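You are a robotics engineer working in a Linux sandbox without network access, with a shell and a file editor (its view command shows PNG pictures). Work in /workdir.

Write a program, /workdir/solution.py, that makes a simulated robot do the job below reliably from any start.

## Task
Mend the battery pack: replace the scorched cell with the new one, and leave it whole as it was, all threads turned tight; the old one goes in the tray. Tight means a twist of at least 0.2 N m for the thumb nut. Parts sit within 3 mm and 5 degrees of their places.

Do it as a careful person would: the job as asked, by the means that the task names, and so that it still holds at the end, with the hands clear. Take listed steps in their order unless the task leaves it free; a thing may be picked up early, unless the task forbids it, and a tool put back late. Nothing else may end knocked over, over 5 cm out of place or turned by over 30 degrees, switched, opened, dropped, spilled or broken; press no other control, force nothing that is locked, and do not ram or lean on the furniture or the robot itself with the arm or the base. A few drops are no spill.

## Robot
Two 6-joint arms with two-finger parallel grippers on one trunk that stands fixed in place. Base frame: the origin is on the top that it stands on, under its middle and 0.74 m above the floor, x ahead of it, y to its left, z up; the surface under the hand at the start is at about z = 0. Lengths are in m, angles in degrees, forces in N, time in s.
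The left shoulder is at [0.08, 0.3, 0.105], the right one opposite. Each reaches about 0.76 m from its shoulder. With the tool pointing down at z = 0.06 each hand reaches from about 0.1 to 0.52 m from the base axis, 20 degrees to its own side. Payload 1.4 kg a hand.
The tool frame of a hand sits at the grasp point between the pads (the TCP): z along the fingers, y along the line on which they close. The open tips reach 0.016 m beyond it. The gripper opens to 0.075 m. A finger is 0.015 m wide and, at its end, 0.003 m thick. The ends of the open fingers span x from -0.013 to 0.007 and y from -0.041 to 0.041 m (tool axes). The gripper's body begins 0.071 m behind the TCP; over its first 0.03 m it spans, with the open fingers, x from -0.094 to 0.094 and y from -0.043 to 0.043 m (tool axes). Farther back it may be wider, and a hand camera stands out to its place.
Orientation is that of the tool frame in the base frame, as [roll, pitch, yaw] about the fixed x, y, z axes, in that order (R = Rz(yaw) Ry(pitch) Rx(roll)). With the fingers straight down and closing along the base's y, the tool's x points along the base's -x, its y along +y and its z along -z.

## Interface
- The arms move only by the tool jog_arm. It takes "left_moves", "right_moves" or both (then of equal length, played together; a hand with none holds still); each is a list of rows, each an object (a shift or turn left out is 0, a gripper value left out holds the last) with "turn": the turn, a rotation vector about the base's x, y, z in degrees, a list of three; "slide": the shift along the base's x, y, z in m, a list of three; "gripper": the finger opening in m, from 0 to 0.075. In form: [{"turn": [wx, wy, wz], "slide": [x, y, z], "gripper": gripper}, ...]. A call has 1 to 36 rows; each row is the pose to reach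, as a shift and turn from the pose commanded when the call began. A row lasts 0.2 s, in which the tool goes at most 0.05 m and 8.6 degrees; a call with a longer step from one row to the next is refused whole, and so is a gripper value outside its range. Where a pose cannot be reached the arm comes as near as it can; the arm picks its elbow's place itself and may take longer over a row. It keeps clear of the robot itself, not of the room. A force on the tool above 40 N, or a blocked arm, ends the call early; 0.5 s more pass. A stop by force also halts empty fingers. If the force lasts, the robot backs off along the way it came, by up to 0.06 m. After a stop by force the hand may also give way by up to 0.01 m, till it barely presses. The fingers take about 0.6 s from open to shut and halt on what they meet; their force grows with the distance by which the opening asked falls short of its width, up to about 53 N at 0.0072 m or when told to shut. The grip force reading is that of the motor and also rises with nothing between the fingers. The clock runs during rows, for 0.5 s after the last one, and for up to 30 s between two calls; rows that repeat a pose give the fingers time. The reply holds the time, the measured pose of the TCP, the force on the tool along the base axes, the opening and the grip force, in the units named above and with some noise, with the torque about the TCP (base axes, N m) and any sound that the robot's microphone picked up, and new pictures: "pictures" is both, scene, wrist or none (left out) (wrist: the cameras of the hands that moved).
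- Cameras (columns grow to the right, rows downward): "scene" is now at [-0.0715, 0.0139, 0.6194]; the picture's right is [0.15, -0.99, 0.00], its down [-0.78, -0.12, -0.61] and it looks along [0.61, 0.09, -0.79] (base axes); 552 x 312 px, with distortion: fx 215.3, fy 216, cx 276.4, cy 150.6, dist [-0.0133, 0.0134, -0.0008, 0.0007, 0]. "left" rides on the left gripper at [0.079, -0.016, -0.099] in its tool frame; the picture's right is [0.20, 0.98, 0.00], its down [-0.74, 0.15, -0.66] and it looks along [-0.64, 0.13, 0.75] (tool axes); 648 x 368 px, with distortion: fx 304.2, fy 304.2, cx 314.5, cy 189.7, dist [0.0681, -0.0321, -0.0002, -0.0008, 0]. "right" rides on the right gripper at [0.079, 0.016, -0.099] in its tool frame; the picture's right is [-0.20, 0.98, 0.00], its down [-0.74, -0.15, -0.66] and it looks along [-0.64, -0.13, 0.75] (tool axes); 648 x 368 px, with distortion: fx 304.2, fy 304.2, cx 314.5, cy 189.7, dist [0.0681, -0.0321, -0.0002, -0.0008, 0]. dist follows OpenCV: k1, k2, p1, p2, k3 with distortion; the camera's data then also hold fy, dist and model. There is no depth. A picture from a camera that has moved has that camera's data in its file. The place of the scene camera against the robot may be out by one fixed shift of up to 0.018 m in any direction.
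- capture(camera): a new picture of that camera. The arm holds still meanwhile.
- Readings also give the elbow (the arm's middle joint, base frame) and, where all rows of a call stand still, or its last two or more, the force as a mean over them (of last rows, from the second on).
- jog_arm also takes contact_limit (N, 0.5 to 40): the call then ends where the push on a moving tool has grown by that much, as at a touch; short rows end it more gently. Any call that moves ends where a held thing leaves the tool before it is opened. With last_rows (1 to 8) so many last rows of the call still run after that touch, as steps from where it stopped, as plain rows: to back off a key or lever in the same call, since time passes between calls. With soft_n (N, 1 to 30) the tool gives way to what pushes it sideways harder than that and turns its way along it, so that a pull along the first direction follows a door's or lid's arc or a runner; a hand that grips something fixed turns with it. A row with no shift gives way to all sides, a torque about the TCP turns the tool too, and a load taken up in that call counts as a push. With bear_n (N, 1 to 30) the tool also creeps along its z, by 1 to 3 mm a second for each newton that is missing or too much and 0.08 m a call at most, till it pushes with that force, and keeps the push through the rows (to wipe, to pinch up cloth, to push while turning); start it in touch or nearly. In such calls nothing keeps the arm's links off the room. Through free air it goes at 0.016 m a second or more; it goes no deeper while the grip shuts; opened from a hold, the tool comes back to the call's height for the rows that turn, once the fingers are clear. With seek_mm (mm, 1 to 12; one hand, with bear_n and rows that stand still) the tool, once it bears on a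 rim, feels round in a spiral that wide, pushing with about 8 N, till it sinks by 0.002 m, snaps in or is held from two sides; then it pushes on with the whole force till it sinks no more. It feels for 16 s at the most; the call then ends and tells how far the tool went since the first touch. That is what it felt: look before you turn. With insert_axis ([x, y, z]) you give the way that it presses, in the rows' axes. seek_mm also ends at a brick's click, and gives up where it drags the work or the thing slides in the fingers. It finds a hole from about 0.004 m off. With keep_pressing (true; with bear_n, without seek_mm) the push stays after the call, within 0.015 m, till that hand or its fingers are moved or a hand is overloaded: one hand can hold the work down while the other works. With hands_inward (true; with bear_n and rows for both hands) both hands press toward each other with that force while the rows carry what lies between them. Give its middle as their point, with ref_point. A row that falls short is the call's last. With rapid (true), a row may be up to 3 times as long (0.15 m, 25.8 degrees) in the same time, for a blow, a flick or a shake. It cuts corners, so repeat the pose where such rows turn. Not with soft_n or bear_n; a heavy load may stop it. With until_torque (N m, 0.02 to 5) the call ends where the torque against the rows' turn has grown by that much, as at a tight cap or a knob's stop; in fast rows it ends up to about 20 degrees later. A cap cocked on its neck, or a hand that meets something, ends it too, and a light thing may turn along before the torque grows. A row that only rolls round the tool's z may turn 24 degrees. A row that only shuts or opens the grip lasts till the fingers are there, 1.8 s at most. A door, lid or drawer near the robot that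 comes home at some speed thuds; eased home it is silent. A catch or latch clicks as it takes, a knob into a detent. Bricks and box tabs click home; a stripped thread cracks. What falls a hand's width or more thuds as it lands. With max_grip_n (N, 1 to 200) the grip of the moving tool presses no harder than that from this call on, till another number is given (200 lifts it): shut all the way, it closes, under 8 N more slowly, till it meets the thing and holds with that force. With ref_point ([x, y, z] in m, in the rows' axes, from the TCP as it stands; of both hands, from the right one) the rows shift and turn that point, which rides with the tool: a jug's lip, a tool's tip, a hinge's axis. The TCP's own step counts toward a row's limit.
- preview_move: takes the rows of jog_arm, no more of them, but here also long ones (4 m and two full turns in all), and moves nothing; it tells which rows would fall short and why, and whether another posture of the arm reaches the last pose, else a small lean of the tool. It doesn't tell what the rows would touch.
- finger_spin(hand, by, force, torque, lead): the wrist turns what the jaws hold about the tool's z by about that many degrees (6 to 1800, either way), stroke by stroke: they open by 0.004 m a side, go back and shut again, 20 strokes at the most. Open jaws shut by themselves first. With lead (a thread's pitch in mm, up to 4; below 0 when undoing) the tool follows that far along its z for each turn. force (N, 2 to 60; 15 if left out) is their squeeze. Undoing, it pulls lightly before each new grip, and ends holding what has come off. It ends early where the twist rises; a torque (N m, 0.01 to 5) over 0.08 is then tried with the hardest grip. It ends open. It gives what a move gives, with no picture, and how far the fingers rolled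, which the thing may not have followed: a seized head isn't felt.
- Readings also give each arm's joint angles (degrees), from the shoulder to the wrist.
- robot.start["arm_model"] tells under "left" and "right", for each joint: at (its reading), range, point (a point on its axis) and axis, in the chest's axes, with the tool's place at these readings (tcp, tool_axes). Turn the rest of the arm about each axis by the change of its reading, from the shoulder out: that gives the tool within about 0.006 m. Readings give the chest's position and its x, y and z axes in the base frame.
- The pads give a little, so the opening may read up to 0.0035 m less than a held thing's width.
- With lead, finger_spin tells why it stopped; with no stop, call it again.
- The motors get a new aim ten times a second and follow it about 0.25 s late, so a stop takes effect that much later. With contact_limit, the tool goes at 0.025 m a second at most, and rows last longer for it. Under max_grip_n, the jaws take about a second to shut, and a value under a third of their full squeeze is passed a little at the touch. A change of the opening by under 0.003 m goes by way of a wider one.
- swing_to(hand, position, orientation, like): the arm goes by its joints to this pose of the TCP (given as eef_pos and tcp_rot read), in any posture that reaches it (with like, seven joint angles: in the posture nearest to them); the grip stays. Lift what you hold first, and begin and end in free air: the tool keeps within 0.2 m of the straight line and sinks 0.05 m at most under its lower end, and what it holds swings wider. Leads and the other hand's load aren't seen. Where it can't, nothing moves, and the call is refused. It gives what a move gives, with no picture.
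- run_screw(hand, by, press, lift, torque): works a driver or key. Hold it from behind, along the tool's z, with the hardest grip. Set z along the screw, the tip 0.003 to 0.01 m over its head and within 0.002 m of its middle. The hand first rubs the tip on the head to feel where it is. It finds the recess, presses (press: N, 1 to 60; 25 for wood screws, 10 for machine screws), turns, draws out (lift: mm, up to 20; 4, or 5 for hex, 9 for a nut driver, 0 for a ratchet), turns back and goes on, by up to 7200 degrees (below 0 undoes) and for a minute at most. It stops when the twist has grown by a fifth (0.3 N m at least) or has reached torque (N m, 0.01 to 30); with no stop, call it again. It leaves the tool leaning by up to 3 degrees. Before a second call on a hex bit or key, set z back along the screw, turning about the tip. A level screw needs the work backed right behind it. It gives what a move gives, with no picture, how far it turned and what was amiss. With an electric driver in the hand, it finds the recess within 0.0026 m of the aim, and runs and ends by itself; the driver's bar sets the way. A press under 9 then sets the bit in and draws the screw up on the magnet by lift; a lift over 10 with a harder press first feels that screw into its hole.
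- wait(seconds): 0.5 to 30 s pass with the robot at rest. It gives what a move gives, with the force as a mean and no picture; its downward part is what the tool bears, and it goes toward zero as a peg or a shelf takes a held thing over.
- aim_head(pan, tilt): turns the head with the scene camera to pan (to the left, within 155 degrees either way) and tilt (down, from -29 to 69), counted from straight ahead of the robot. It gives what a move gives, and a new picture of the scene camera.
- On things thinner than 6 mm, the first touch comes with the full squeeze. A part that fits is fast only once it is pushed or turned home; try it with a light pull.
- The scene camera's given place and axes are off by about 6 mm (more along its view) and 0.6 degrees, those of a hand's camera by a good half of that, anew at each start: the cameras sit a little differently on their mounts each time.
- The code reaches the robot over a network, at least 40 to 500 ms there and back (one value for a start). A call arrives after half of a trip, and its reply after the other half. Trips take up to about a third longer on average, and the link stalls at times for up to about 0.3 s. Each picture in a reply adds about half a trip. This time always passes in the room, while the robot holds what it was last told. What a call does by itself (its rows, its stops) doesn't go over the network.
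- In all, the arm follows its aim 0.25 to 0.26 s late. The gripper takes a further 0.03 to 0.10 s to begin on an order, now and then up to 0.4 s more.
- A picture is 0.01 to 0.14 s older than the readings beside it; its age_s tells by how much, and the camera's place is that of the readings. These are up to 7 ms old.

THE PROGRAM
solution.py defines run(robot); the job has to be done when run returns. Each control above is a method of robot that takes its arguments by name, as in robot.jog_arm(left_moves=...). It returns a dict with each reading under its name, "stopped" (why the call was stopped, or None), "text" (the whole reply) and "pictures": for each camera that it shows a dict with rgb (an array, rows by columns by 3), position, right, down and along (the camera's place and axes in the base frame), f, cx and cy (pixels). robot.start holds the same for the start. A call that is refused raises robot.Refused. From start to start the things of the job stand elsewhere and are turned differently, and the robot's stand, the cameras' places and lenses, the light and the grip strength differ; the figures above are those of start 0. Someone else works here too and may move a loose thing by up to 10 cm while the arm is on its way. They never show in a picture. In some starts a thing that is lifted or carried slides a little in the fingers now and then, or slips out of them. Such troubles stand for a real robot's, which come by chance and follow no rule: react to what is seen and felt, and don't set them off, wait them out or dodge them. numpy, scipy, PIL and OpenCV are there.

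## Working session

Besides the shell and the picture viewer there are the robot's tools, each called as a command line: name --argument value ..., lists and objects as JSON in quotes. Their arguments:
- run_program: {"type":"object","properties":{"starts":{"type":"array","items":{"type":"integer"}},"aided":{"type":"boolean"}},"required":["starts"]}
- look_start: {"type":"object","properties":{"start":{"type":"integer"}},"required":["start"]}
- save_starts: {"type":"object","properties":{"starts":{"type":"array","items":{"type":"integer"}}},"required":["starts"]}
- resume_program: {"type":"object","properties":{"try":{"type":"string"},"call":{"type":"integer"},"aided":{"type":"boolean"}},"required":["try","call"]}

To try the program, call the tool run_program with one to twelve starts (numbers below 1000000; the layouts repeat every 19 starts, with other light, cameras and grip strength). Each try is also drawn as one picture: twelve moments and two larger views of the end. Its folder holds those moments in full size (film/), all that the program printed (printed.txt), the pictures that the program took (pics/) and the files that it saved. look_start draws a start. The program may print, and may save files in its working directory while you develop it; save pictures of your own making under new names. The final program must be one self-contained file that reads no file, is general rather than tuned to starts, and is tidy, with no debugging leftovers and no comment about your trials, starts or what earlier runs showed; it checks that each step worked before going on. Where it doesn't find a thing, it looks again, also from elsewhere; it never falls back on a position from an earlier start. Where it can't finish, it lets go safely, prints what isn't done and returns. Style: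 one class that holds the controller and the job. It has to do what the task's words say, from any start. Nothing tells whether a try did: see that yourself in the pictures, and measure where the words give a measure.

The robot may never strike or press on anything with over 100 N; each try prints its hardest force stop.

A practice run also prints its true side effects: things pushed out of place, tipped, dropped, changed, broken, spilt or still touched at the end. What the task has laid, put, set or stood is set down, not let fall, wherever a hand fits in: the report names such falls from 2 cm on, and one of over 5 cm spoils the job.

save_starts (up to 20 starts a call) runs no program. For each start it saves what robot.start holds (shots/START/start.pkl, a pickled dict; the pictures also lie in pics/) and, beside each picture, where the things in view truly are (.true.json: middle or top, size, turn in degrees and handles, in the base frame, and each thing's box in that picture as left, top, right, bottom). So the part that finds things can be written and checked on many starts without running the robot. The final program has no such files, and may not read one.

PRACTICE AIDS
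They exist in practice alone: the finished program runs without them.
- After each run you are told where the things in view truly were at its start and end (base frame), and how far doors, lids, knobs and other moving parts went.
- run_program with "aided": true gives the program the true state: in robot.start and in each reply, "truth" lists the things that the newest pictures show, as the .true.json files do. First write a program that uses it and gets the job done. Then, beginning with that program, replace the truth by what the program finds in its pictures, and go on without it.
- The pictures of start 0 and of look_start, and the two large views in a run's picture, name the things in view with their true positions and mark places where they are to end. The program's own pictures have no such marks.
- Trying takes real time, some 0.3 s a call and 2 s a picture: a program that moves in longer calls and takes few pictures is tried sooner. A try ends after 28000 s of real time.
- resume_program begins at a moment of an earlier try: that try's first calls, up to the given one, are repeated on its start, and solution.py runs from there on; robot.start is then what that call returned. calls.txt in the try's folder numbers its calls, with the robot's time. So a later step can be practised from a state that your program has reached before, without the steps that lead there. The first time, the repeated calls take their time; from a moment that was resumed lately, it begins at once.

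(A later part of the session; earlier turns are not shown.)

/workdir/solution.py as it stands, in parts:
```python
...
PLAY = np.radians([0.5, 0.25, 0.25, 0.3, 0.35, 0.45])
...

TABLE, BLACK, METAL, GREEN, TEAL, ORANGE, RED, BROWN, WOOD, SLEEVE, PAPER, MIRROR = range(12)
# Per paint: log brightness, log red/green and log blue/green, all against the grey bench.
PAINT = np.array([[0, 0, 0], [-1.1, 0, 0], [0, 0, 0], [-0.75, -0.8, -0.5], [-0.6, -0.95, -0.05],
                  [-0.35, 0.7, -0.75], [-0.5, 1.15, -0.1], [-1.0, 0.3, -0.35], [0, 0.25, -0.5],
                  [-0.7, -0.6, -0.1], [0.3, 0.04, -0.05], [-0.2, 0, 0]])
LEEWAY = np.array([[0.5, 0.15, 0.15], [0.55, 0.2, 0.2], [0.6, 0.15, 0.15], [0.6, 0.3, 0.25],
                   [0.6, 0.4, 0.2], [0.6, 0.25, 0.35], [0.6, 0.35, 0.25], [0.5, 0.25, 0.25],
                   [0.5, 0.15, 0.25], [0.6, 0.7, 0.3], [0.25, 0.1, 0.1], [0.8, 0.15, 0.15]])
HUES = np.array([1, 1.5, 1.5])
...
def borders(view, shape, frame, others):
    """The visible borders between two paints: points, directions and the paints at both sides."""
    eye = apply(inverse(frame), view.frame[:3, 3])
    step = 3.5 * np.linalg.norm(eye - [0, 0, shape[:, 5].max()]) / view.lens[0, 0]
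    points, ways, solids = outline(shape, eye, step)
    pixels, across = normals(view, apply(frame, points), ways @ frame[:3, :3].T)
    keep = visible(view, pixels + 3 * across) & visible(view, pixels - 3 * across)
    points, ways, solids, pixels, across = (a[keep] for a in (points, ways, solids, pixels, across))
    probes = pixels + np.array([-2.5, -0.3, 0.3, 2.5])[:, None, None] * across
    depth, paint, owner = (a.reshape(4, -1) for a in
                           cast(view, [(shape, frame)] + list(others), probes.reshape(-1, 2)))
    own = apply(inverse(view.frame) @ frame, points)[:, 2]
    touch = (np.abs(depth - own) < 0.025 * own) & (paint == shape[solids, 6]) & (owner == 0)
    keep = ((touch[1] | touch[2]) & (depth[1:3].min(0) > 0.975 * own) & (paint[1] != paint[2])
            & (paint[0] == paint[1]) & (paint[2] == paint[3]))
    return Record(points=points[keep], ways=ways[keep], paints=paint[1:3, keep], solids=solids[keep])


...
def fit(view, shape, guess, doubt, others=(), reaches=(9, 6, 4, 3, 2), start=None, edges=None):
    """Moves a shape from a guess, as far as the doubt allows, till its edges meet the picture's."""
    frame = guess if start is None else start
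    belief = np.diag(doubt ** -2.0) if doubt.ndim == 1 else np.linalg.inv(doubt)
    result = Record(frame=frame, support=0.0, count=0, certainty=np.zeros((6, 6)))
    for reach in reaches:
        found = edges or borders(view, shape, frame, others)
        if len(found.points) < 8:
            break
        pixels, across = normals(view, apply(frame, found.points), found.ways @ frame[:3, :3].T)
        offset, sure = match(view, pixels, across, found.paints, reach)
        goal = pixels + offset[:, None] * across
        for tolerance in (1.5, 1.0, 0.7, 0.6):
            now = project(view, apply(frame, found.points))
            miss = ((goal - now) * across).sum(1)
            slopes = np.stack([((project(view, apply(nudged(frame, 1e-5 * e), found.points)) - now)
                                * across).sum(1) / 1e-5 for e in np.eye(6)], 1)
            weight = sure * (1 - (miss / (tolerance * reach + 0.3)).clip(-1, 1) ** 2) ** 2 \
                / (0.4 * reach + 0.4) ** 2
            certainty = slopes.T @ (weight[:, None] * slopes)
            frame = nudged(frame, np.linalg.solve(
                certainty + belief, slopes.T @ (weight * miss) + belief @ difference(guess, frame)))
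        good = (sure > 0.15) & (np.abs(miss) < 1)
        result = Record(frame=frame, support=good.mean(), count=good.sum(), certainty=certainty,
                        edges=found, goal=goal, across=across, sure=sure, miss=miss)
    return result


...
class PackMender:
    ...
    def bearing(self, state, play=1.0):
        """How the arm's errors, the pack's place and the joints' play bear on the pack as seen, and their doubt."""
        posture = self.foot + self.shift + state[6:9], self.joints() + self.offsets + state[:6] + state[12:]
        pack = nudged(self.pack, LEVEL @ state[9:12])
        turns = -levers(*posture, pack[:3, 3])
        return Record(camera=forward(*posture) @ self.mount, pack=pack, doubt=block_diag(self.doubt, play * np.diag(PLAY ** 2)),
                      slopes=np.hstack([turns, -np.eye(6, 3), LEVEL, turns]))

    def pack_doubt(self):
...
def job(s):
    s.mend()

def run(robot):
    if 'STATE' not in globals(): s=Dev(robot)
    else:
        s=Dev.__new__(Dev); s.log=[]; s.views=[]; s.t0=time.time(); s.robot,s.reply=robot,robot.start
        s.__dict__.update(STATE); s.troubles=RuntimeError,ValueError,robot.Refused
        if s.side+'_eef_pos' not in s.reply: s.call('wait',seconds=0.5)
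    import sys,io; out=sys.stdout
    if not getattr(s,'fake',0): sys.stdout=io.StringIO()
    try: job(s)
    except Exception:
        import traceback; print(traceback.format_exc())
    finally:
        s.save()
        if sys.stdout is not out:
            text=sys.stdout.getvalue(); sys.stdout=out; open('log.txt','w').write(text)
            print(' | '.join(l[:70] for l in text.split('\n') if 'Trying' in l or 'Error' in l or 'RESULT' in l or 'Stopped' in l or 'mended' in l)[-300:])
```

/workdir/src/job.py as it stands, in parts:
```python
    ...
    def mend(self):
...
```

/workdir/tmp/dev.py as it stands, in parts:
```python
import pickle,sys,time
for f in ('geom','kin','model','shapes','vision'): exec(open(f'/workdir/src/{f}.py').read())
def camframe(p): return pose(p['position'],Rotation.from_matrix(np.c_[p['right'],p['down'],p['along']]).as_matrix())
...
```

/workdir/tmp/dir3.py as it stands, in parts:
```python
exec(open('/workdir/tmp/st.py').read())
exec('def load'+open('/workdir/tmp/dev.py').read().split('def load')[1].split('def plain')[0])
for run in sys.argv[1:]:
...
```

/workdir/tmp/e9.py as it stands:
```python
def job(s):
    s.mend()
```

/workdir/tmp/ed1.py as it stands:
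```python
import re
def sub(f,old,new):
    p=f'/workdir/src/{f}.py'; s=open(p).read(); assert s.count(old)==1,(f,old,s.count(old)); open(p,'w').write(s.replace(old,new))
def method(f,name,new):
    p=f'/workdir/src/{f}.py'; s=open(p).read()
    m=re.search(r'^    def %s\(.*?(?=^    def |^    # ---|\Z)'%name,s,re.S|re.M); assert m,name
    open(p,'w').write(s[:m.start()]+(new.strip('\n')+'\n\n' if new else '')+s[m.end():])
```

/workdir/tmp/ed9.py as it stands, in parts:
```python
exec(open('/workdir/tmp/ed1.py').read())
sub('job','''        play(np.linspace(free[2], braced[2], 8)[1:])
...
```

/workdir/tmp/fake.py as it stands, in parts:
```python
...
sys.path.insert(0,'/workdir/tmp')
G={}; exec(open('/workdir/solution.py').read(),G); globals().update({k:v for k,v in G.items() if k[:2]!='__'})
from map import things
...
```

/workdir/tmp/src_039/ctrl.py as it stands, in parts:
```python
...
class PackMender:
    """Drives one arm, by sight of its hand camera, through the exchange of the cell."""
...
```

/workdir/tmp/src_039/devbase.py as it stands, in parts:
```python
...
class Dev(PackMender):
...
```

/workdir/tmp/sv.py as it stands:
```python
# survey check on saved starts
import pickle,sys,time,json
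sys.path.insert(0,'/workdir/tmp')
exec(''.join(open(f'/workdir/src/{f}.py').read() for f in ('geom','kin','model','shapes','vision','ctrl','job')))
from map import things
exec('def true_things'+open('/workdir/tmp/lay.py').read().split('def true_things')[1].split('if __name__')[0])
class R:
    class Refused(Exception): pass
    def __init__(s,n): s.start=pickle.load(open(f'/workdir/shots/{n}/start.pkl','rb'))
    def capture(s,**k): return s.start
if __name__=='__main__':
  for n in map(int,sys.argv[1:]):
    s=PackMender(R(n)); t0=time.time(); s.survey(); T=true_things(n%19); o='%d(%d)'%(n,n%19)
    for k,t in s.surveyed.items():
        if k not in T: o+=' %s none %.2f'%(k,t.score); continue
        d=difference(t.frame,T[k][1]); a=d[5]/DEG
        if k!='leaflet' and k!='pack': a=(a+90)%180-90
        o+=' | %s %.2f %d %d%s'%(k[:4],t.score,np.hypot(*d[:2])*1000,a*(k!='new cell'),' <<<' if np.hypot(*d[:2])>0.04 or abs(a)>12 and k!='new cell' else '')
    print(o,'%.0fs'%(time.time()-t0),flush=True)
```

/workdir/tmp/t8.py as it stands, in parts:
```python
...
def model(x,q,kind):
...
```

View /workdir/runs/041_start50/film.png

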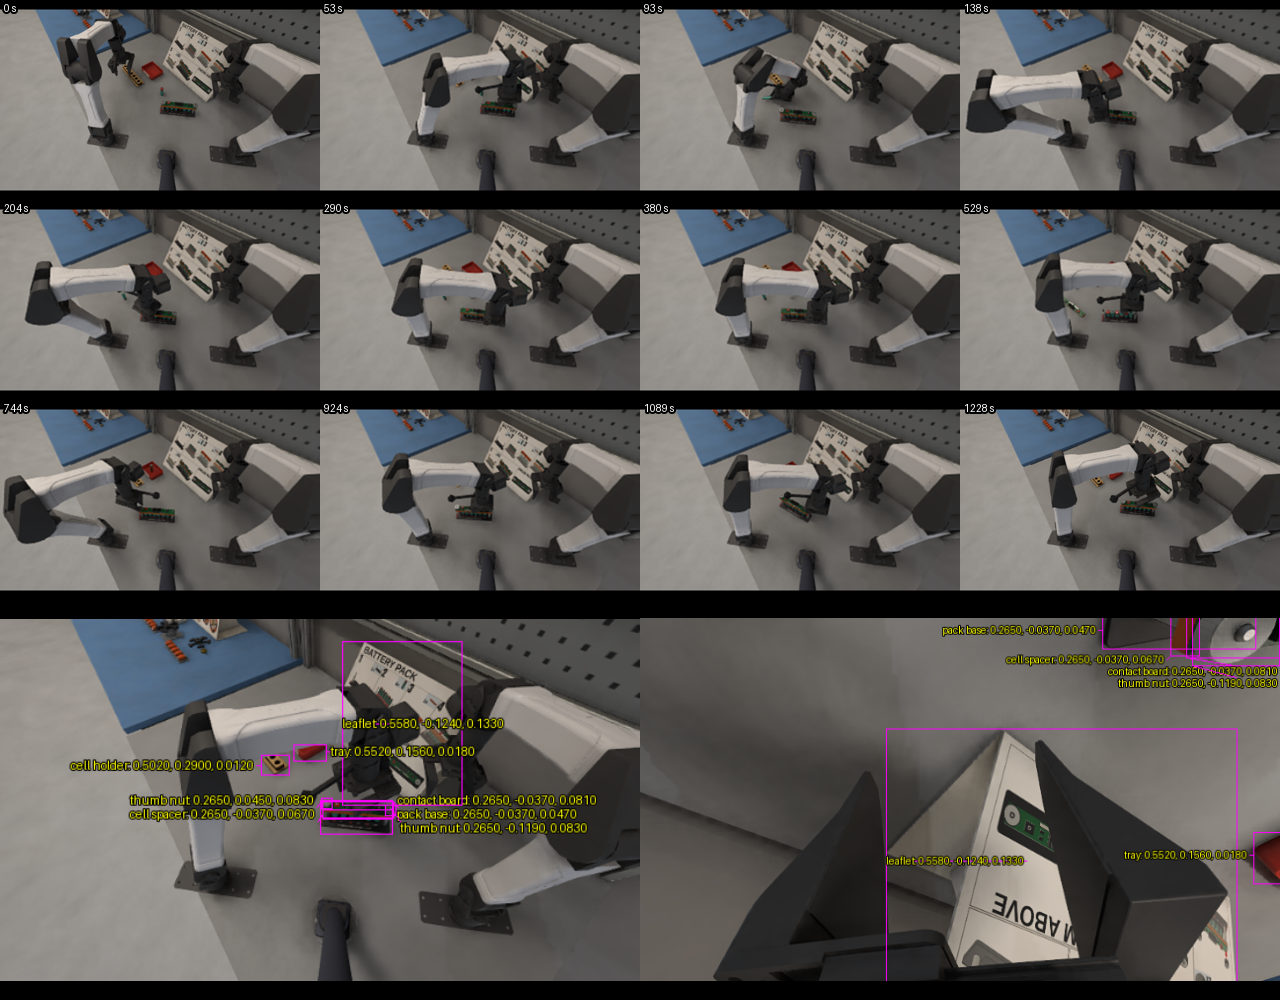

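```bash
cd /workdir && cp -r src tmp/src_045 && head -30 src/geom.py && cat > tmp/final.sh <<'E'
cd /workdir; { cat src/geom.py src/kin.py src/model.py src/shapes.py src/vision.py src/ctrl.py src/job.py; printf '\n\ndef run(robot):\n    PackMender(robot).mend()\n'; } | python3 -c "
import sys,re
s=sys.stdin.read()
s=re.sub(r'\n{4,}','\n\n\n',s)
s=re.sub(r'\n{3}(?=    (def |# ---))','\n\n',s)
open('solution.py','w').write(s)"
python3 -m pyflakes solution.py 2>&1 | head; awk 'length>120{print FILENAME": "FNR": "length}' solution.py; wc -l solution.py
E
bash tmp/final.sh; python3 - <<'E'
import ast,re
s=open('/workdir/solution.py').read(); t=ast.parse(s)
names=[n.name for n in ast.walk(t) if isinstance(n,(ast.FunctionDef,ast.ClassDef))]+[x.id for n in t.body if isinstance(n,ast.Assign) for g in n.targets for x in ast.walk(g) if isinstance(x,ast.Name)]
print('unused:',[n for n in names if len(re.findall(r'\b%s\b'%n,s))<2])
E
grep -n "edges=found\|\.goal\|\.across\|\.sure\|\.miss\|\.solids\|\.edges" solution.py
```

```text
import cv2
import numpy as np
from scipy import ndimage
from scipy.linalg import block_diag
from scipy.spatial.transform import Rotation
from types import SimpleNamespace as Record

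MM, DEG = 0.001, np.pi / 180
X, Y, Z = np.eye(3)
LEVEL = np.eye(6)[:, [0, 1, 5]]


# ---------------------------------------------------------------- rigid motions

def rotation(vector):
    return cv2.Rodrigues(np.asarray(vector, float))[0]


def rotvec(matrix):
    return Rotation.from_matrix(matrix[:3, :3]).as_rotvec()


def pose(place=(0, 0, 0), turn=np.eye(3)):
    """A frame, or a whole array of them."""
    place = np.asarray(place)
    result = np.zeros(np.broadcast_shapes(place.shape[:-1], turn.shape[:-2]) + (4, 4))
    result[..., :3, :3], result[..., :3, 3], result[..., 3, 3] = turn, place, 1
    return result


python3.13: No module named pyflakes
solution.py: 879: 128
1752 solution.py
unused: ['__init__', 'SLEEVE']
490:                        edges=found, goal=goal, across=across, sure=sure, miss=miss)
```

```bash
cd /workdir && cat > tmp/ed10.py <<'E'
exec(open('/workdir/tmp/ed1.py').read())
sub('geom','''import cv2
import numpy as np
from scipy import ndimage
from scipy.linalg import block_diag
from scipy.spatial.transform import Rotation
from types import SimpleNamespace as Record
''','''"""Mends the battery pack with one arm: nuts and lid off, the scorched cell exchanged, and all put back tight.

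The parts are modelled as blocks and rods, which are fitted to the pictures. Each sight of the pack from the
hand's camera also corrects the errors of the arm's readings. Frames are 4 x 4 matrices, lengths in m.
"""
from types import SimpleNamespace as Record

import cv2
import numpy as np
from scipy import ndimage
from scipy.linalg import block_diag
from scipy.spatial.transform import Rotation
''')
sub('model','WOOD, SLEEVE, PAPER, MIRROR = range(12)','WOOD, PAPER, MIRROR = range(11)')
sub('model','[-0.7, -0.6, -0.1], [0.3, 0.04, -0.05]','[0.3, 0.04, -0.05]')
sub('model','[0.5, 0.15, 0.25], [0.6, 0.7, 0.3], [0.25, 0.1, 0.1]','[0.5, 0.15, 0.25], [0.25, 0.1, 0.1]')
sub('vision','''certainty=certainty,
                        edges=found, goal=goal, across=across, sure=sure, miss=miss)''','certainty=certainty)')
sub('vision','paints=paint[1:3, keep], solids=solids[keep])','paints=paint[1:3, keep])')
sub('ctrl','''pack=pack, doubt=block_diag(self.doubt, play * np.diag(PLAY ** 2)),
''','''pack=pack,
                      doubt=block_diag(self.doubt, play * np.diag(PLAY ** 2)),
''')
p='/workdir/tmp/dev.py'; s=open(p).read()
open(p,'w').write(s.replace("exec(open(f'/workdir/src/{f}.py').read())","exec(open(f'/workdir/src/{f}.py').read().replace('count=good.sum(), certainty=certainty)','count=good.sum(), certainty=certainty,edges=found,goal=goal,across=across,sure=sure,miss=miss)'))",1))
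E
python3 tmp/ed10.py; python3 tmp/sv.py 56 3; python3 tmp/mk.py tmp/e9.py; python3 tmp/fake.py 3 | tail -1; bash tmp/final.sh 2>&1 | tail -2; python3 -c "import solution; print(solution.PAINT.shape, solution.LEEWAY.shape)"; cp solution.py tmp/final_046.py
```

```text
56(18) | tray 0.92 5 6 | pack 0.55 8 1 | hold 0.74 14 2 | leaf 0.86 5 -2 | new  0.61 7 0 5s
3(3) | tray 0.94 12 2 | pack 0.54 16 2 | hold 0.86 9 -3 | leaf 0.87 25 1 | new  0.60 16 0 3s
The pack is mended.
python3.13: No module named pyflakes
1758 solution.py
(11, 3) (11, 3)
```

run_program --starts '[62,63,64,65,66,67,68,69,70,71,75,77]' --aided false

```text
start 62: the program ran to its end; ended at 1392 s after 463 calls; force stops 0; side effects: none; picture: runs/046_start62/film.png
truly, at the start (base frame, m): pack base middle [0.277, 0.023, 0.047], turned -131.0 degrees; cell middle [0.269, -0.1, 0.033], turned -139.0 degrees; cell spacer middle [0.277, 0.023, 0.067], turned -131.0 degrees; contact board middle [0.277, 0.023, 0.081], turned -131.0 degrees; thumb nut middle [0.331, 0.085, 0.083], turned -131.0 degrees; thumb nut middle [0.224, -0.039, 0.083], turned -131.0 degrees; pack scrap top [0.481, 0.085, 0.004], turned -135.0 degrees; leaflet middle [0.398, -0.302, 0.133], turned -130.0 degrees; cell holder middle [0.431, 0.219, 0.012], turned -135.0 degrees; tray middle [0.481, 0.085, 0.018], turned -135.0 degrees
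truly, at the end (base frame, m): pack base middle [0.28, 0.022, 0.047], turned -131.0 degrees; cell middle [0.318, 0.066, 0.038], turned -132.0 degrees; cell middle [0.302, 0.049, 0.038], turned -131.0 degrees; cell middle [0.287, 0.031, 0.038], turned -131.0 degrees; cell middle [0.272, 0.014, 0.038], turned -38.0 degrees; cell middle [0.257, -0.003, 0.038], turned -131.0 degrees; cell middle [0.242, -0.021, 0.038], turned -130.0 degrees; cell spacer middle [0.28, 0.023, 0.067], turned -131.0 degrees; contact board middle [0.28, 0.023, 0.081], turned -131.0 degrees; thumb nut middle [0.334, 0.084, 0.083], turned -107.0 degrees; thumb nut middle [0.226, -0.039, 0.083], turned -140.0 degrees; scorched cell middle [0.461, 0.101, 0.037], turned 39.0 degrees; pack scrap top [0.481, 0.085, 0.004], turned -135.0 degrees; leaflet middle [0.398, -0.302, 0.133], turned -130.0 degrees; cell holder middle [0.431, 0.219, 0.012], turned -135.0 degrees; tray middle [0.481, 0.085, 0.018], turned -135.0 degrees
The pack is mended.

start 63: the program ran to its end; ended at 1187 s after 458 calls; force stops 0; side effects: none; picture: runs/046_start63/film.png
truly, at the start (base frame, m): pack base middle [0.423, -0.157, 0.047], turned -39.0 degrees; cell middle [0.378, -0.121, 0.038], turned -39.0 degrees; cell middle [0.396, -0.136, 0.038], turned -39.0 degrees; cell middle [0.414, -0.15, 0.038], turned -39.0 degrees; cell middle [0.231, -0.295, 0.033], turned -59.0 degrees; cell middle [0.45, -0.179, 0.038], turned -39.0 degrees; cell middle [0.468, -0.193, 0.038], turned -39.0 degrees; cell spacer middle [0.423, -0.157, 0.067], turned -39.0 degrees; contact board middle [0.423, -0.157, 0.081], turned -39.0 degrees; thumb nut middle [0.359, -0.106, 0.083], turned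 -39.0 degrees; thumb nut middle [0.487, -0.209, 0.083], turned -39.0 degrees; scorched cell middle [0.432, -0.164, 0.038], turned -39.0 degrees; pack scrap top [0.304, 0.021, 0.004], turned -45.0 degrees; tray middle [0.304, 0.021, 0.018], turned -45.0 degrees; cell holder middle [0.17, -0.028, 0.012], turned -45.0 degrees; leaflet middle [0.664, -0.077, 0.133], turned -40.0 degrees
truly, at the end (base frame, m): pack base middle [0.426, -0.156, 0.047], turned -40.0 degrees; cell middle [0.382, -0.12, 0.038], turned -41.0 degrees; cell middle [0.399, -0.134, 0.038], turned -40.0 degrees; cell middle [0.417, -0.149, 0.038], turned -40.0 degrees; cell middle [0.434, -0.164, 0.038], turned -9.0 degrees; cell middle [0.452, -0.179, 0.038], turned -40.0 degrees; cell middle [0.469, -0.193, 0.038], turned -40.0 degrees; cell spacer middle [0.425, -0.157, 0.067], turned -40.0 degrees; contact board middle [0.425, -0.157, 0.081], turned -40.0 degrees; thumb nut middle [0.363, -0.104, 0.083], turned -10.0 degrees; thumb nut middle [0.489, -0.209, 0.083], turned 73.0 degrees; scorched cell middle [0.303, 0.019, 0.037], turned 130.0 degrees; pack scrap top [0.304, 0.021, 0.004], turned -45.0 degrees; tray middle [0.304, 0.021, 0.018], turned -45.0 degrees; cell holder middle [0.17, -0.028, 0.012], turned -45.0 degrees; leaflet middle [0.664, -0.077, 0.133], turned -40.0 degrees
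The pack is mended.

start 64: the program ran to its end; ended at 1196 s after 435 calls; force stops 0; side effects: none; picture: runs/046_start64/film.png
truly, at the start (base frame, m): pack base middle [0.434, -0.23, 0.047], turned -79.0 degrees; cell middle [0.424, -0.174, 0.038], turned -79.0 degrees; cell middle [0.428, -0.196, 0.038], turned -79.0 degrees; cell middle [0.432, -0.219, 0.038], turned -79.0 degrees; cell middle [0.187, -0.181, 0.033], turned 102.0 degrees; cell middle [0.441, -0.264, 0.038], turned -79.0 degrees; cell middle [0.445, -0.287, 0.038], turned -79.0 degrees; cell spacer middle [0.434, -0.23, 0.067], turned -79.0 degrees; contact board middle [0.434, -0.23, 0.081], turned -79.0 degrees; thumb nut middle [0.419, -0.15, 0.083], turned -79.0 degrees; thumb nut middle [0.45, -0.311, 0.083], turned -79.0 degrees; scorched cell middle [0.437, -0.242, 0.038], turned -79.0 degrees; pack scrap top [0.339, 0.057, 0.004], turned -45.0 degrees; tray middle [0.339, 0.057, 0.018], turned -45.0 degrees; cell holder middle [0.205, 0.007, 0.012], turned -45.0 degrees; leaflet middle [0.691, -0.015, 0.133], turned -45.0 degrees
truly, at the end (base frame, m): pack base middle [0.434, -0.231, 0.047], turned -79.0 degrees; cell middle [0.423, -0.174, 0.038], turned -79.0 degrees; cell middle [0.427, -0.197, 0.038], turned -80.0 degrees; cell middle [0.432, -0.22, 0.038], turned -79.0 degrees; cell middle [0.436, -0.242, 0.038], turned 126.0 degrees; cell middle [0.44, -0.265, 0.038], turned -80.0 degrees; cell middle [0.444, -0.287, 0.038], turned -78.0 degrees; cell spacer middle [0.433, -0.231, 0.067], turned -79.0 degrees; contact board middle [0.433, -0.231, 0.081], turned -79.0 degrees; thumb nut middle [0.419, -0.15, 0.083], turned 129.0 degrees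; thumb nut middle [0.449, -0.311, 0.083], turned -150.0 degrees; scorched cell middle [0.343, 0.055, 0.037], turned -29.0 degrees; pack scrap top [0.339, 0.057, 0.004], turned -45.0 degrees; tray middle [0.339, 0.057, 0.018], turned -45.0 degrees; cell holder middle [0.205, 0.007, 0.012], turned -45.0 degrees; leaflet middle [0.691, -0.015, 0.133], turned -45.0 degrees
The pack is mended.

start 65: the program ran to its end; ended at 1527 s after 591 calls; force stops 0; side effects: none; picture: runs/046_start65/film.png
truly, at the start (base frame, m): pack base middle [0.184, -0.015, 0.047], turned -178.0 degrees; cell middle [0.577, 0.237, 0.033], turned 99.0 degrees; cell spacer middle [0.184, -0.015, 0.067], turned -178.0 degrees; contact board middle [0.184, -0.015, 0.081], turned -178.0 degrees; thumb nut middle [0.266, -0.011, 0.083], turned -178.0 degrees; thumb nut middle [0.102, -0.018, 0.083], turned -178.0 degrees; pack scrap top [0.395, 0.078, 0.004], turned -121.0 degrees; cell holder middle [0.502, 0.29, 0.012], turned -135.0 degrees; tray middle [0.395, 0.078, 0.018], turned -121.0 degrees; leaflet middle [0.51, -0.118, 0.133], turned -125.0 degrees
truly, at the end (base frame, m): pack base middle [0.189, -0.009, 0.047], turned -178.0 degrees; cell middle [0.247, -0.006, 0.038], turned -177.0 degrees; cell middle [0.224, -0.007, 0.038], turned -177.0 degrees; cell middle [0.201, -0.008, 0.038], turned -178.0 degrees; cell middle [0.178, -0.009, 0.038], turned 112.0 degrees; cell middle [0.155, -0.01, 0.038], turned -178.0 degrees; cell middle [0.132, -0.011, 0.038], turned -178.0 degrees; cell spacer middle [0.19, -0.008, 0.067], turned -178.0 degrees; contact board middle [0.19, -0.008, 0.081], turned -178.0 degrees; thumb nut middle [0.271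, -0.006, 0.083], turned -21.0 degrees; thumb nut middle [0.108, -0.012, 0.083], turned 132.0 degrees; scorched cell middle [0.398, 0.075, 0.037], turned -148.0 degrees; pack scrap top [0.398, 0.076, 0.004], turned -118.0 degrees; tray middle [0.398, 0.076, 0.018], turned -118.0 degrees; leaflet middle [0.51, -0.118, 0.133], turned -125.0 degrees; cell holder middle [0.502, 0.29, 0.012], turned -135.0 degrees
Trying again: the lid doesn't go in
Trying again: the lid doesn't go in
The pack is mended.

start 66: the program ran to its end; ended at 84 s after 31 calls; force stops 0; side effects: none; picture: runs/046_start66/film.png
truly, at the start (base frame, m): pack base middle [0.378, -0.263, 0.047], turned -3.0 degrees; cell middle [0.123, -0.15, 0.033], turned -90.0 degrees; cell spacer middle [0.378, -0.263, 0.067], turned -3.0 degrees; contact board middle [0.378, -0.263, 0.081], turned -3.0 degrees; thumb nut middle [0.296, -0.259, 0.083], turned -3.0 degrees; thumb nut middle [0.46, -0.266, 0.083], turned -3.0 degrees; pack scrap top [0.313, -0.016, 0.004], turned 155.0 degrees; tray middle [0.313, -0.016, 0.018], turned 155.0 degrees; cell holder middle [0.134, 0.007, 0.012], turned -45.0 degrees; leaflet middle [0.641, -0.023, 0.133], turned -48.0 degrees
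truly, at the end (base frame, m): pack base middle [0.317, -0.262, 0.047], turned -3.0 degrees; cell middle [0.123, -0.15, 0.033], turned -90.0 degrees; cell spacer middle [0.317, -0.262, 0.067], turned -3.0 degrees; contact board middle [0.317, -0.262, 0.081], turned -3.0 degrees; thumb nut middle [0.235, -0.258, 0.083], turned -3.0 degrees; thumb nut middle [0.399, -0.266, 0.083], turned -3.0 degrees; pack scrap top [0.313, -0.016, 0.004], turned 155.0 degrees; tray middle [0.313, -0.016, 0.018], turned 155.0 degrees; cell holder middle [0.134, 0.007, 0.012], turned -45.0 degrees; leaflet middle [0.641, -0.023, 0.133], turned -48.0 degrees
Trying again: the arm finds no way to a place
Trying again: the arm finds no way to a place
Trying again: the arm finds no way to a place
Trying again: the arm finds no way to a place
Stopped, as the arm finds no way to a place. Not done: stand the new cell the right way up, take off the first nut, take off the second nut, take off the board and spacer, put the scorched cell in the tray, fit the new cell, fit the spacer and board, fit the first nut, run the first nut down, fit the second nut, run the second nut down, tighten the first nut, tighten the second nut, put the pack back in its place, check the pack.

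start 67: the program ran to its end; ended at 1097 s after 397 calls; force stops 0; side effects: none; picture: runs/046_start67/film.png
truly, at the start (base frame, m): pack base middle [0.3, -0.205, 0.047], turned -38.0 degrees; cell middle [0.424, -0.147, 0.033], turned 142.0 degrees; cell spacer middle [0.3, -0.205, 0.067], turned -38.0 degrees; contact board middle [0.3, -0.205, 0.081], turned -38.0 degrees; thumb nut middle [0.236, -0.154, 0.083], turned -38.0 degrees; thumb nut middle [0.364, -0.256, 0.083], turned -38.0 degrees; pack scrap top [0.396, -0.014, 0.004], turned -59.0 degrees; tray middle [0.396, -0.014, 0.018], turned -59.0 degrees; cell holder middle [0.17, 0.042, 0.012], turned -45.0 degrees; leaflet middle [0.669, -0.017, 0.133], turned -48.0 degrees
truly, at the end (base frame, m): pack base middle [0.317, -0.209, 0.047], turned -35.0 degrees; cell middle [0.27, -0.177, 0.038], turned -35.0 degrees; cell middle [0.289, -0.19, 0.038], turned -35.0 degrees; cell middle [0.308, -0.203, 0.038], turned -35.0 degrees; cell middle [0.327, -0.216, 0.038], turned 130.0 degrees; cell middle [0.345, -0.229, 0.038], turned -35.0 degrees; cell middle [0.364, -0.242, 0.038], turned -35.0 degrees; cell spacer middle [0.317, -0.209, 0.067], turned -35.0 degrees; contact board middle [0.317, -0.209, 0.081], turned -35.0 degrees; thumb nut middle [0.25, -0.162, 0.083], turned -152.0 degrees; thumb nut middle [0.384, -0.256, 0.083], turned 129.0 degrees; scorched cell middle [0.371, -0.043, 0.037], turned 118.0 degrees; pack scrap top [0.396, -0.014, 0.004], turned -59.0 degrees; tray middle [0.396, -0.014, 0.018], turned -59.0 degrees; cell holder middle [0.17, 0.042, 0.012], turned -45.0 degrees; leaflet middle [0.669, -0.017, 0.133], turned -48.0 degrees
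The pack is mended.

start 68: the program ran to its end; ended at 1209 s after 453 calls; force stops 0; side effects: none; picture: runs/046_start68/film.png
truly, at the start (base frame, m): pack base middle [0.449, -0.249, 0.047], turned -14.0 degrees; cell middle [0.393, -0.234, 0.038], turned -14.0 degrees; cell middle [0.415, -0.24, 0.038], turned -14.0 degrees; cell middle [0.438, -0.246, 0.038], turned -14.0 degrees; cell middle [0.345, -0.171, 0.033], turned -47.0 degrees; cell middle [0.482, -0.257, 0.038], turned -14.0 degrees; cell middle [0.505, -0.263, 0.038], turned -14.0 degrees; cell spacer middle [0.449, -0.249, 0.067], turned -14.0 degrees; contact board middle [0.449, -0.249, 0.081], turned -14.0 degrees; thumb nut middle [0.369, -0.228, 0.083], turned -14.0 degrees; thumb nut middle [0.528, -0.269, 0.083], turned -14.0 degrees; scorched cell middle [0.46, -0.251, 0.038], turned -14.0 degrees; pack scrap top [0.332, -0.023, 0.004], turned 122.0 degrees; tray middle [0.332, -0.023, 0.018], turned 122.0 degrees; cell holder middle [0.134, 0.007, 0.012], turned -45.0 degrees; leaflet middle [0.604, -0.022, 0.133], turned -48.0 degrees
truly, at the end (base frame, m): pack base middle [0.451, -0.247, 0.047], turned -14.0 degrees; cell middle [0.396, -0.233, 0.038], turned -14.0 degrees; cell middle [0.418, -0.239, 0.038], turned -14.0 degrees; cell middle [0.44, -0.244, 0.038], turned -14.0 degrees; cell middle [0.463, -0.25, 0.038], turned 35.0 degrees; cell middle [0.485, -0.256, 0.038], turned -14.0 degrees; cell middle [0.507, -0.261, 0.038], turned -14.0 degrees; cell spacer middle [0.451, -0.247, 0.067], turned -14.0 degrees; contact board middle [0.451, -0.247, 0.081], turned -14.0 degrees; thumb nut middle [0.372, -0.227, 0.083], turned -125.0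 degrees; thumb nut middle [0.531, -0.267, 0.083], turned -35.0 degrees; scorched cell middle [0.33, -0.026, 0.037], turned 122.0 degrees; pack scrap top [0.332, -0.023, 0.004], turned 122.0 degrees; tray middle [0.332, -0.023, 0.018], turned 122.0 degrees; leaflet middle [0.604, -0.022, 0.133], turned -48.0 degrees; cell holder middle [0.134, 0.007, 0.012], turned -45.0 degrees
The pack is mended.

start 69: the program ran to its end; ended at 1298 s after 532 calls; force stops 0; side effects: none; picture: runs/046_start69/film.png
truly, at the start (base frame, m): pack base middle [0.261, -0.038, 0.047], turned -90.0 degrees; cell middle [0.26, 0.02, 0.038], turned -90.0 degrees; cell middle [0.261, -0.003, 0.038], turned -90.0 degrees; cell middle [0.261, -0.026, 0.038], turned -90.0 degrees; cell middle [0.365, 0.064, 0.033], turned 83.0 degrees; cell middle [0.261, -0.072, 0.038], turned -90.0 degrees; cell spacer middle [0.261, -0.038, 0.067], turned -90.0 degrees; contact board middle [0.261, -0.038, 0.081], turned -90.0 degrees; thumb nut middle [0.26, 0.044, 0.083], turned -90.0 degrees; thumb nut middle [0.261, -0.12, 0.083], turned -90.0 degrees; scorched cell middle [0.261, -0.049, 0.038], turned -90.0 degrees; pack scrap top [0.552, 0.156, 0.004], turned -135.0 degrees; cell holder middle [0.502, 0.29, 0.012], turned -135.0 degrees; tray middle [0.552, 0.156, 0.018], turned -135.0 degrees; leaflet middle [0.558, -0.124, 0.133], turned -136.0 degrees
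truly, at the end (base frame, m): pack base middle [0.264, -0.037, 0.047], turned -90.0 degrees; cell middle [0.263, 0.02, 0.038], turned -89.0 degrees; cell middle [0.263, -0.003, 0.038], turned -89.0 degrees; cell middle [0.263, -0.026, 0.038], turned -89.0 degrees; cell middle [0.263, -0.049, 0.038], turned 30.0 degrees; cell middle [0.264, -0.072, 0.038], turned -89.0 degrees; cell middle [0.264, -0.095, 0.038], turned -88.0 degrees; cell spacer middle [0.263, -0.037, 0.067], turned -90.0 degrees; contact board middle [0.263, -0.037, 0.081], turned -90.0 degrees; thumb nut middle [0.263, 0.045, 0.083], turned 108.0 degrees; thumb nut middle [0.264, -0.119, 0.083], turned -66.0 degrees; scorched cell middle [0.555, 0.166, 0.037], turned -46.0 degrees; pack scrap top [0.552, 0.156, 0.004], turned -135.0 degrees; leaflet middle [0.558, -0.124, 0.133], turned -136.0 degrees; tray middle [0.552, 0.156, 0.018], turned -135.0 degrees; cell holder middle [0.502, 0.29, 0.012], turned -135.0 degrees
The pack is mended.

start 70: the program ran to its end; ended at 1155 s after 448 calls; force stops 0; side effects: none; picture: runs/046_start70/film.png
truly, at the start (base frame, m): pack base middle [0.455, -0.243, 0.047], turned -58.0 degrees; cell middle [0.425, -0.194, 0.038], turned -58.0 degrees; cell middle [0.437, -0.213, 0.038], turned -58.0 degrees; cell middle [0.449, -0.233, 0.038], turned -58.0 degrees; cell middle [0.332, -0.163, 0.033], turned -51.0 degrees; cell middle [0.474, -0.272, 0.038], turned -58.0 degrees; cell middle [0.486, -0.292, 0.038], turned -58.0 degrees; cell spacer middle [0.455, -0.243, 0.067], turned -58.0 degrees; contact board middle [0.455, -0.243, 0.081], turned -58.0 degrees; thumb nut middle [0.412, -0.173, 0.083], turned -58.0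 degrees; thumb nut middle [0.498, -0.313, 0.083], turned -58.0 degrees; scorched cell middle [0.461, -0.253, 0.038], turned -58.0 degrees; pack scrap top [0.339, 0.057, 0.004], turned -45.0 degrees; tray middle [0.339, 0.057, 0.018], turned -45.0 degrees; leaflet middle [0.641, -0.12, 0.133], turned -48.0 degrees; cell holder middle [0.205, 0.007, 0.012], turned -45.0 degrees
truly, at the end (base frame, m): pack base middle [0.456, -0.245, 0.047], turned -58.0 degrees; cell middle [0.426, -0.196, 0.038], turned -59.0 degrees; cell middle [0.438, -0.216, 0.038], turned -59.0 degrees; cell middle [0.45, -0.235, 0.038], turned -59.0 degrees; cell middle [0.462, -0.255, 0.038], turned -41.0 degrees; cell middle [0.474, -0.274, 0.038], turned -59.0 degrees; cell middle [0.486, -0.294, 0.038], turned -58.0 degrees; cell spacer middle [0.455, -0.245, 0.067], turned -58.0 degrees; contact board middle [0.455, -0.245, 0.081], turned -58.0 degrees; thumb nut middle [0.413, -0.175, 0.083], turned -152.0 degrees; thumb nut middle [0.499, -0.314, 0.083], turned -95.0 degrees; scorched cell middle [0.342, 0.059, 0.037], turned 25.0 degrees; pack scrap top [0.339, 0.057, 0.004], turned -45.0 degrees; tray middle [0.339, 0.057, 0.018], turned -45.0 degrees; leaflet middle [0.641, -0.12, 0.133], turned -48.0 degrees; cell holder middle [0.205, 0.007, 0.012], turned -45.0 degrees
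The pack is mended.

start 71: the program ran to its end; ended at 1184 s after 447 calls; force stops 0; side effects: none; picture: runs/046_start71/film.png
truly, at the start (base frame, m): pack base middle [0.439, -0.197, 0.047], turned -21.0 degrees; cell middle [0.386, -0.176, 0.038], turned -21.0 degrees; cell middle [0.407, -0.185, 0.038], turned -21.0 degrees; cell middle [0.429, -0.193, 0.038], turned -21.0 degrees; cell middle [0.245, -0.172, 0.033], turned -71.0 degrees; cell middle [0.472, -0.209, 0.038], turned -21.0 degrees; cell spacer middle [0.439, -0.197, 0.067], turned -21.0 degrees; contact board middle [0.439, -0.197, 0.081], turned -21.0 degrees; thumb nut middle [0.363, -0.168, 0.083], turned -21.0 degrees; thumb nut middle [0.516, -0.226, 0.083], turned -21.0 degrees; scorched cell middle [0.45, -0.201, 0.038], turned -21.0 degrees; pack scrap top [0.343, 0.001, 0.004], turned 133.0 degrees; tray middle [0.343, 0.001, 0.018], turned 133.0 degrees; cell holder middle [0.205, 0.007, 0.012], turned -45.0 degrees; leaflet middle [0.729, -0.099, 0.133], turned -38.0 degrees
truly, at the end (base frame, m): pack base middle [0.443, -0.199, 0.047], turned -21.0 degrees; cell middle [0.389, -0.179, 0.038], turned -21.0 degrees; cell middle [0.411, -0.187, 0.038], turned -21.0 degrees; cell middle [0.432, -0.195, 0.038], turned -20.0 degrees; cell middle [0.454, -0.204, 0.038], turned 86.0 degrees; cell middle [0.475, -0.212, 0.038], turned -22.0 degrees; cell middle [0.496, -0.22, 0.038], turned -21.0 degrees; cell spacer middle [0.442, -0.2, 0.067], turned -21.0 degrees; contact board middle [0.442, -0.2, 0.081], turned -21.0 degrees; thumb nut middle [0.366, -0.17, 0.083], turned -114.0 degrees; thumb nut middle [0.519, -0.229, 0.083], turned 175.0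 degrees; scorched cell middle [0.342, -0.001, 0.037], turned 151.0 degrees; pack scrap top [0.343, 0.001, 0.004], turned 133.0 degrees; tray middle [0.343, 0.001, 0.018], turned 133.0 degrees; cell holder middle [0.205, 0.007, 0.012], turned -45.0 degrees; leaflet middle [0.729, -0.099, 0.133], turned -38.0 degrees
The pack is mended.

start 75: the program ran to its end; ended at 1276 s after 467 calls; force stops 0; side effects: none; picture: runs/046_start75/film.png
truly, at the start (base frame, m): pack base middle [0.332, -0.057, 0.047], turned -109.0 degrees; cell middle [0.35, -0.003, 0.038], turned -109.0 degrees; cell middle [0.343, -0.024, 0.038], turned -109.0 degrees; cell middle [0.336, -0.046, 0.038], turned -109.0 degrees; cell middle [0.411, 0.136, 0.033], turned -134.0 degrees; cell middle [0.321, -0.09, 0.038], turned -109.0 degrees; cell middle [0.314, -0.112, 0.038], turned -109.0 degrees; cell spacer middle [0.332, -0.057, 0.067], turned -109.0 degrees; contact board middle [0.332, -0.057, 0.081], turned -109.0 degrees; thumb nut middle [0.358, 0.021, 0.083], turned -109.0 degrees; thumb nut middle [0.306, -0.135, 0.083], turned -109.0 degrees; scorched cell middle [0.328, -0.068, 0.038], turned -109.0 degrees; pack scrap top [0.552, 0.156, 0.004], turned -135.0 degrees; cell holder middle [0.502, 0.29, 0.012], turned -135.0 degrees; leaflet middle [0.466, -0.215, 0.133], turned -127.0 degrees; tray middle [0.552, 0.156, 0.018], turned -135.0 degrees
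truly, at the end (base frame, m): pack base middle [0.338, -0.055, 0.047], turned -108.0 degrees; cell middle [0.356, -0.001, 0.038], turned -108.0 degrees; cell middle [0.349, -0.022, 0.038], turned -108.0 degrees; cell middle [0.342, -0.045, 0.038], turned -108.0 degrees; cell middle [0.335, -0.066, 0.038], turned -119.0 degrees; cell middle [0.328, -0.088, 0.038], turned -107.0 degrees; cell middle [0.32, -0.11, 0.038], turned -107.0 degrees; cell spacer middle [0.338, -0.055, 0.067], turned -108.0 degrees; contact board middle [0.338, -0.055, 0.081], turned -108.0 degrees; thumb nut middle [0.364, 0.023, 0.083], turned 154.0 degrees; thumb nut middle [0.313, -0.133, 0.083], turned 15.0 degrees; scorched cell middle [0.554, 0.156, 0.037], turned -74.0 degrees; pack scrap top [0.552, 0.156, 0.004], turned -135.0 degrees; leaflet middle [0.466, -0.215, 0.133], turned -127.0 degrees; tray middle [0.552, 0.156, 0.018], turned -135.0 degrees; cell holder middle [0.502, 0.29, 0.012], turned -135.0 degrees
The pack is mended.

start 77: the program ran to its end; ended at 1213 s after 422 calls; force stops 0; side effects: none; picture: runs/046_start77/film.png
truly, at the start (base frame, m): pack base middle [0.251, 0.069, 0.047], turned -133.0 degrees; cell middle [0.395, 0.194, 0.033], turned -62.0 degrees; cell spacer middle [0.251, 0.069, 0.067], turned -133.0 degrees; contact board middle [0.251, 0.069, 0.081], turned -133.0 degrees; thumb nut middle [0.306, 0.129, 0.083], turned -133.0 degrees; thumb nut middle [0.195, 0.008, 0.083], turned -133.0 degrees; pack scrap top [0.552, 0.297, 0.004], turned -135.0 degrees; tray middle [0.552, 0.297, 0.018], turned -135.0 degrees; cell holder middle [0.502, 0.431, 0.012], turned -135.0 degrees; leaflet middle [0.369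, -0.055, 0.133], turned -140.0 degrees
truly, at the end (base frame, m): pack base middle [0.25, 0.065, 0.047], turned -133.0 degrees; cell middle [0.289, 0.107, 0.038], turned -133.0 degrees; cell middle [0.273, 0.09, 0.038], turned -133.0 degrees; cell middle [0.257, 0.074, 0.038], turned -133.0 degrees; cell middle [0.242, 0.057, 0.038], turned 88.0 degrees; cell middle [0.226, 0.04, 0.038], turned -133.0 degrees; cell middle [0.21, 0.024, 0.038], turned -133.0 degrees; cell spacer middle [0.249, 0.066, 0.067], turned -133.0 degrees; contact board middle [0.249, 0.066, 0.081], turned -133.0 degrees; thumb nut middle [0.306, 0.125, 0.083], turned 108.0 degrees; thumb nut middle [0.193, 0.006, 0.083], turned 0.0 degrees; scorched cell middle [0.503, 0.287, 0.037], turned -75.0 degrees; leaflet middle [0.369, -0.055, 0.133], turned -140.0 degrees; tray middle [0.552, 0.297, 0.018], turned -135.0 degrees
The pack is mended.
```

```bash
cd /workdir && cat > tmp/e26.py <<'E'
def job(s):
    class Done(Exception): pass
    A=Dev.attempt
    def attempt(s,step,*a):
        if step.__name__=='fit_nut': raise Done
        return A(s,step,*a)
    Dev.attempt=attempt; s.mend()
E
python3 tmp/mk.py tmp/e26.py
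```

```text
(no output)
```

run_program --starts '[65,66]' --aided true

```text
start 65: the program ran to its end; ended at 610 s after 209 calls; force stops 0; side effects: none; picture: runs/047_start65/film.png
truly, at the start (base frame, m): pack base middle [0.184, -0.015, 0.047], turned -178.0 degrees; cell middle [0.577, 0.237, 0.033], turned 99.0 degrees; cell spacer middle [0.184, -0.015, 0.067], turned -178.0 degrees; contact board middle [0.184, -0.015, 0.081], turned -178.0 degrees; thumb nut middle [0.266, -0.011, 0.083], turned -178.0 degrees; thumb nut middle [0.102, -0.018, 0.083], turned -178.0 degrees; pack scrap top [0.395, 0.078, 0.004], turned -121.0 degrees; cell holder middle [0.502, 0.29, 0.012], turned -135.0 degrees; tray middle [0.395, 0.078, 0.018], turned -121.0 degrees; leaflet middle [0.51, -0.118, 0.133], turned -125.0 degrees
truly, at the end (base frame, m): pack base middle [0.225, 0.024, 0.047], turned -140.0 degrees; cell spacer middle [0.225, 0.024, 0.067], turned -140.0 degrees; contact board middle [0.225, 0.024, 0.081], turned -140.0 degrees; thumb nut middle [0.281, 0.199, 0.008], turned -167.0 degrees; thumb nut middle [0.402, 0.381, 0.008], turned -123.0 degrees; scorched cell middle [0.393, 0.083, 0.037], turned -135.0 degrees; pack scrap top [0.395, 0.077, 0.004], turned -120.0 degrees; tray middle [0.395, 0.077, 0.018], turned -120.0 degrees; leaflet middle [0.51, -0.118, 0.133], turned -125.0 degrees; cell holder middle [0.502, 0.29, 0.012], turned -135.0 degrees

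start 66: the program ran to its end; ended at 94 s after 31 calls; force stops 0; side effects: none; picture: runs/047_start66/film.png
truly, at the start (base frame, m): pack base middle [0.378, -0.263, 0.047], turned -3.0 degrees; cell middle [0.123, -0.15, 0.033], turned -90.0 degrees; cell spacer middle [0.378, -0.263, 0.067], turned -3.0 degrees; contact board middle [0.378, -0.263, 0.081], turned -3.0 degrees; thumb nut middle [0.296, -0.259, 0.083], turned -3.0 degrees; thumb nut middle [0.46, -0.266, 0.083], turned -3.0 degrees; pack scrap top [0.313, -0.016, 0.004], turned 155.0 degrees; tray middle [0.313, -0.016, 0.018], turned 155.0 degrees; cell holder middle [0.134, 0.007, 0.012], turned -45.0 degrees; leaflet middle [0.641, -0.023, 0.133], turned -48.0 degrees
truly, at the end (base frame, m): pack base middle [0.317, -0.261, 0.047], turned -3.0 degrees; cell middle [0.123, -0.15, 0.033], turned -90.0 degrees; cell spacer middle [0.317, -0.261, 0.067], turned -3.0 degrees; contact board middle [0.317, -0.261, 0.081], turned -3.0 degrees; thumb nut middle [0.235, -0.257, 0.083], turned -3.0 degrees; thumb nut middle [0.399, -0.265, 0.083], turned -3.0 degrees; pack scrap top [0.313, -0.016, 0.004], turned 155.0 degrees; tray middle [0.313, -0.016, 0.018], turned 155.0 degrees; cell holder middle [0.134, 0.007, 0.012], turned -45.0 degrees; leaflet middle [0.641, -0.023, 0.133], turned -48.0 degrees
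Trying again: the arm finds no way to a place | Trying again: the arm finds no way to a place | Trying again: the arm finds no way to a place | Trying again: the arm finds no way to a place | Stopped, as the arm finds no way to a place. Not done: stand the new c
```

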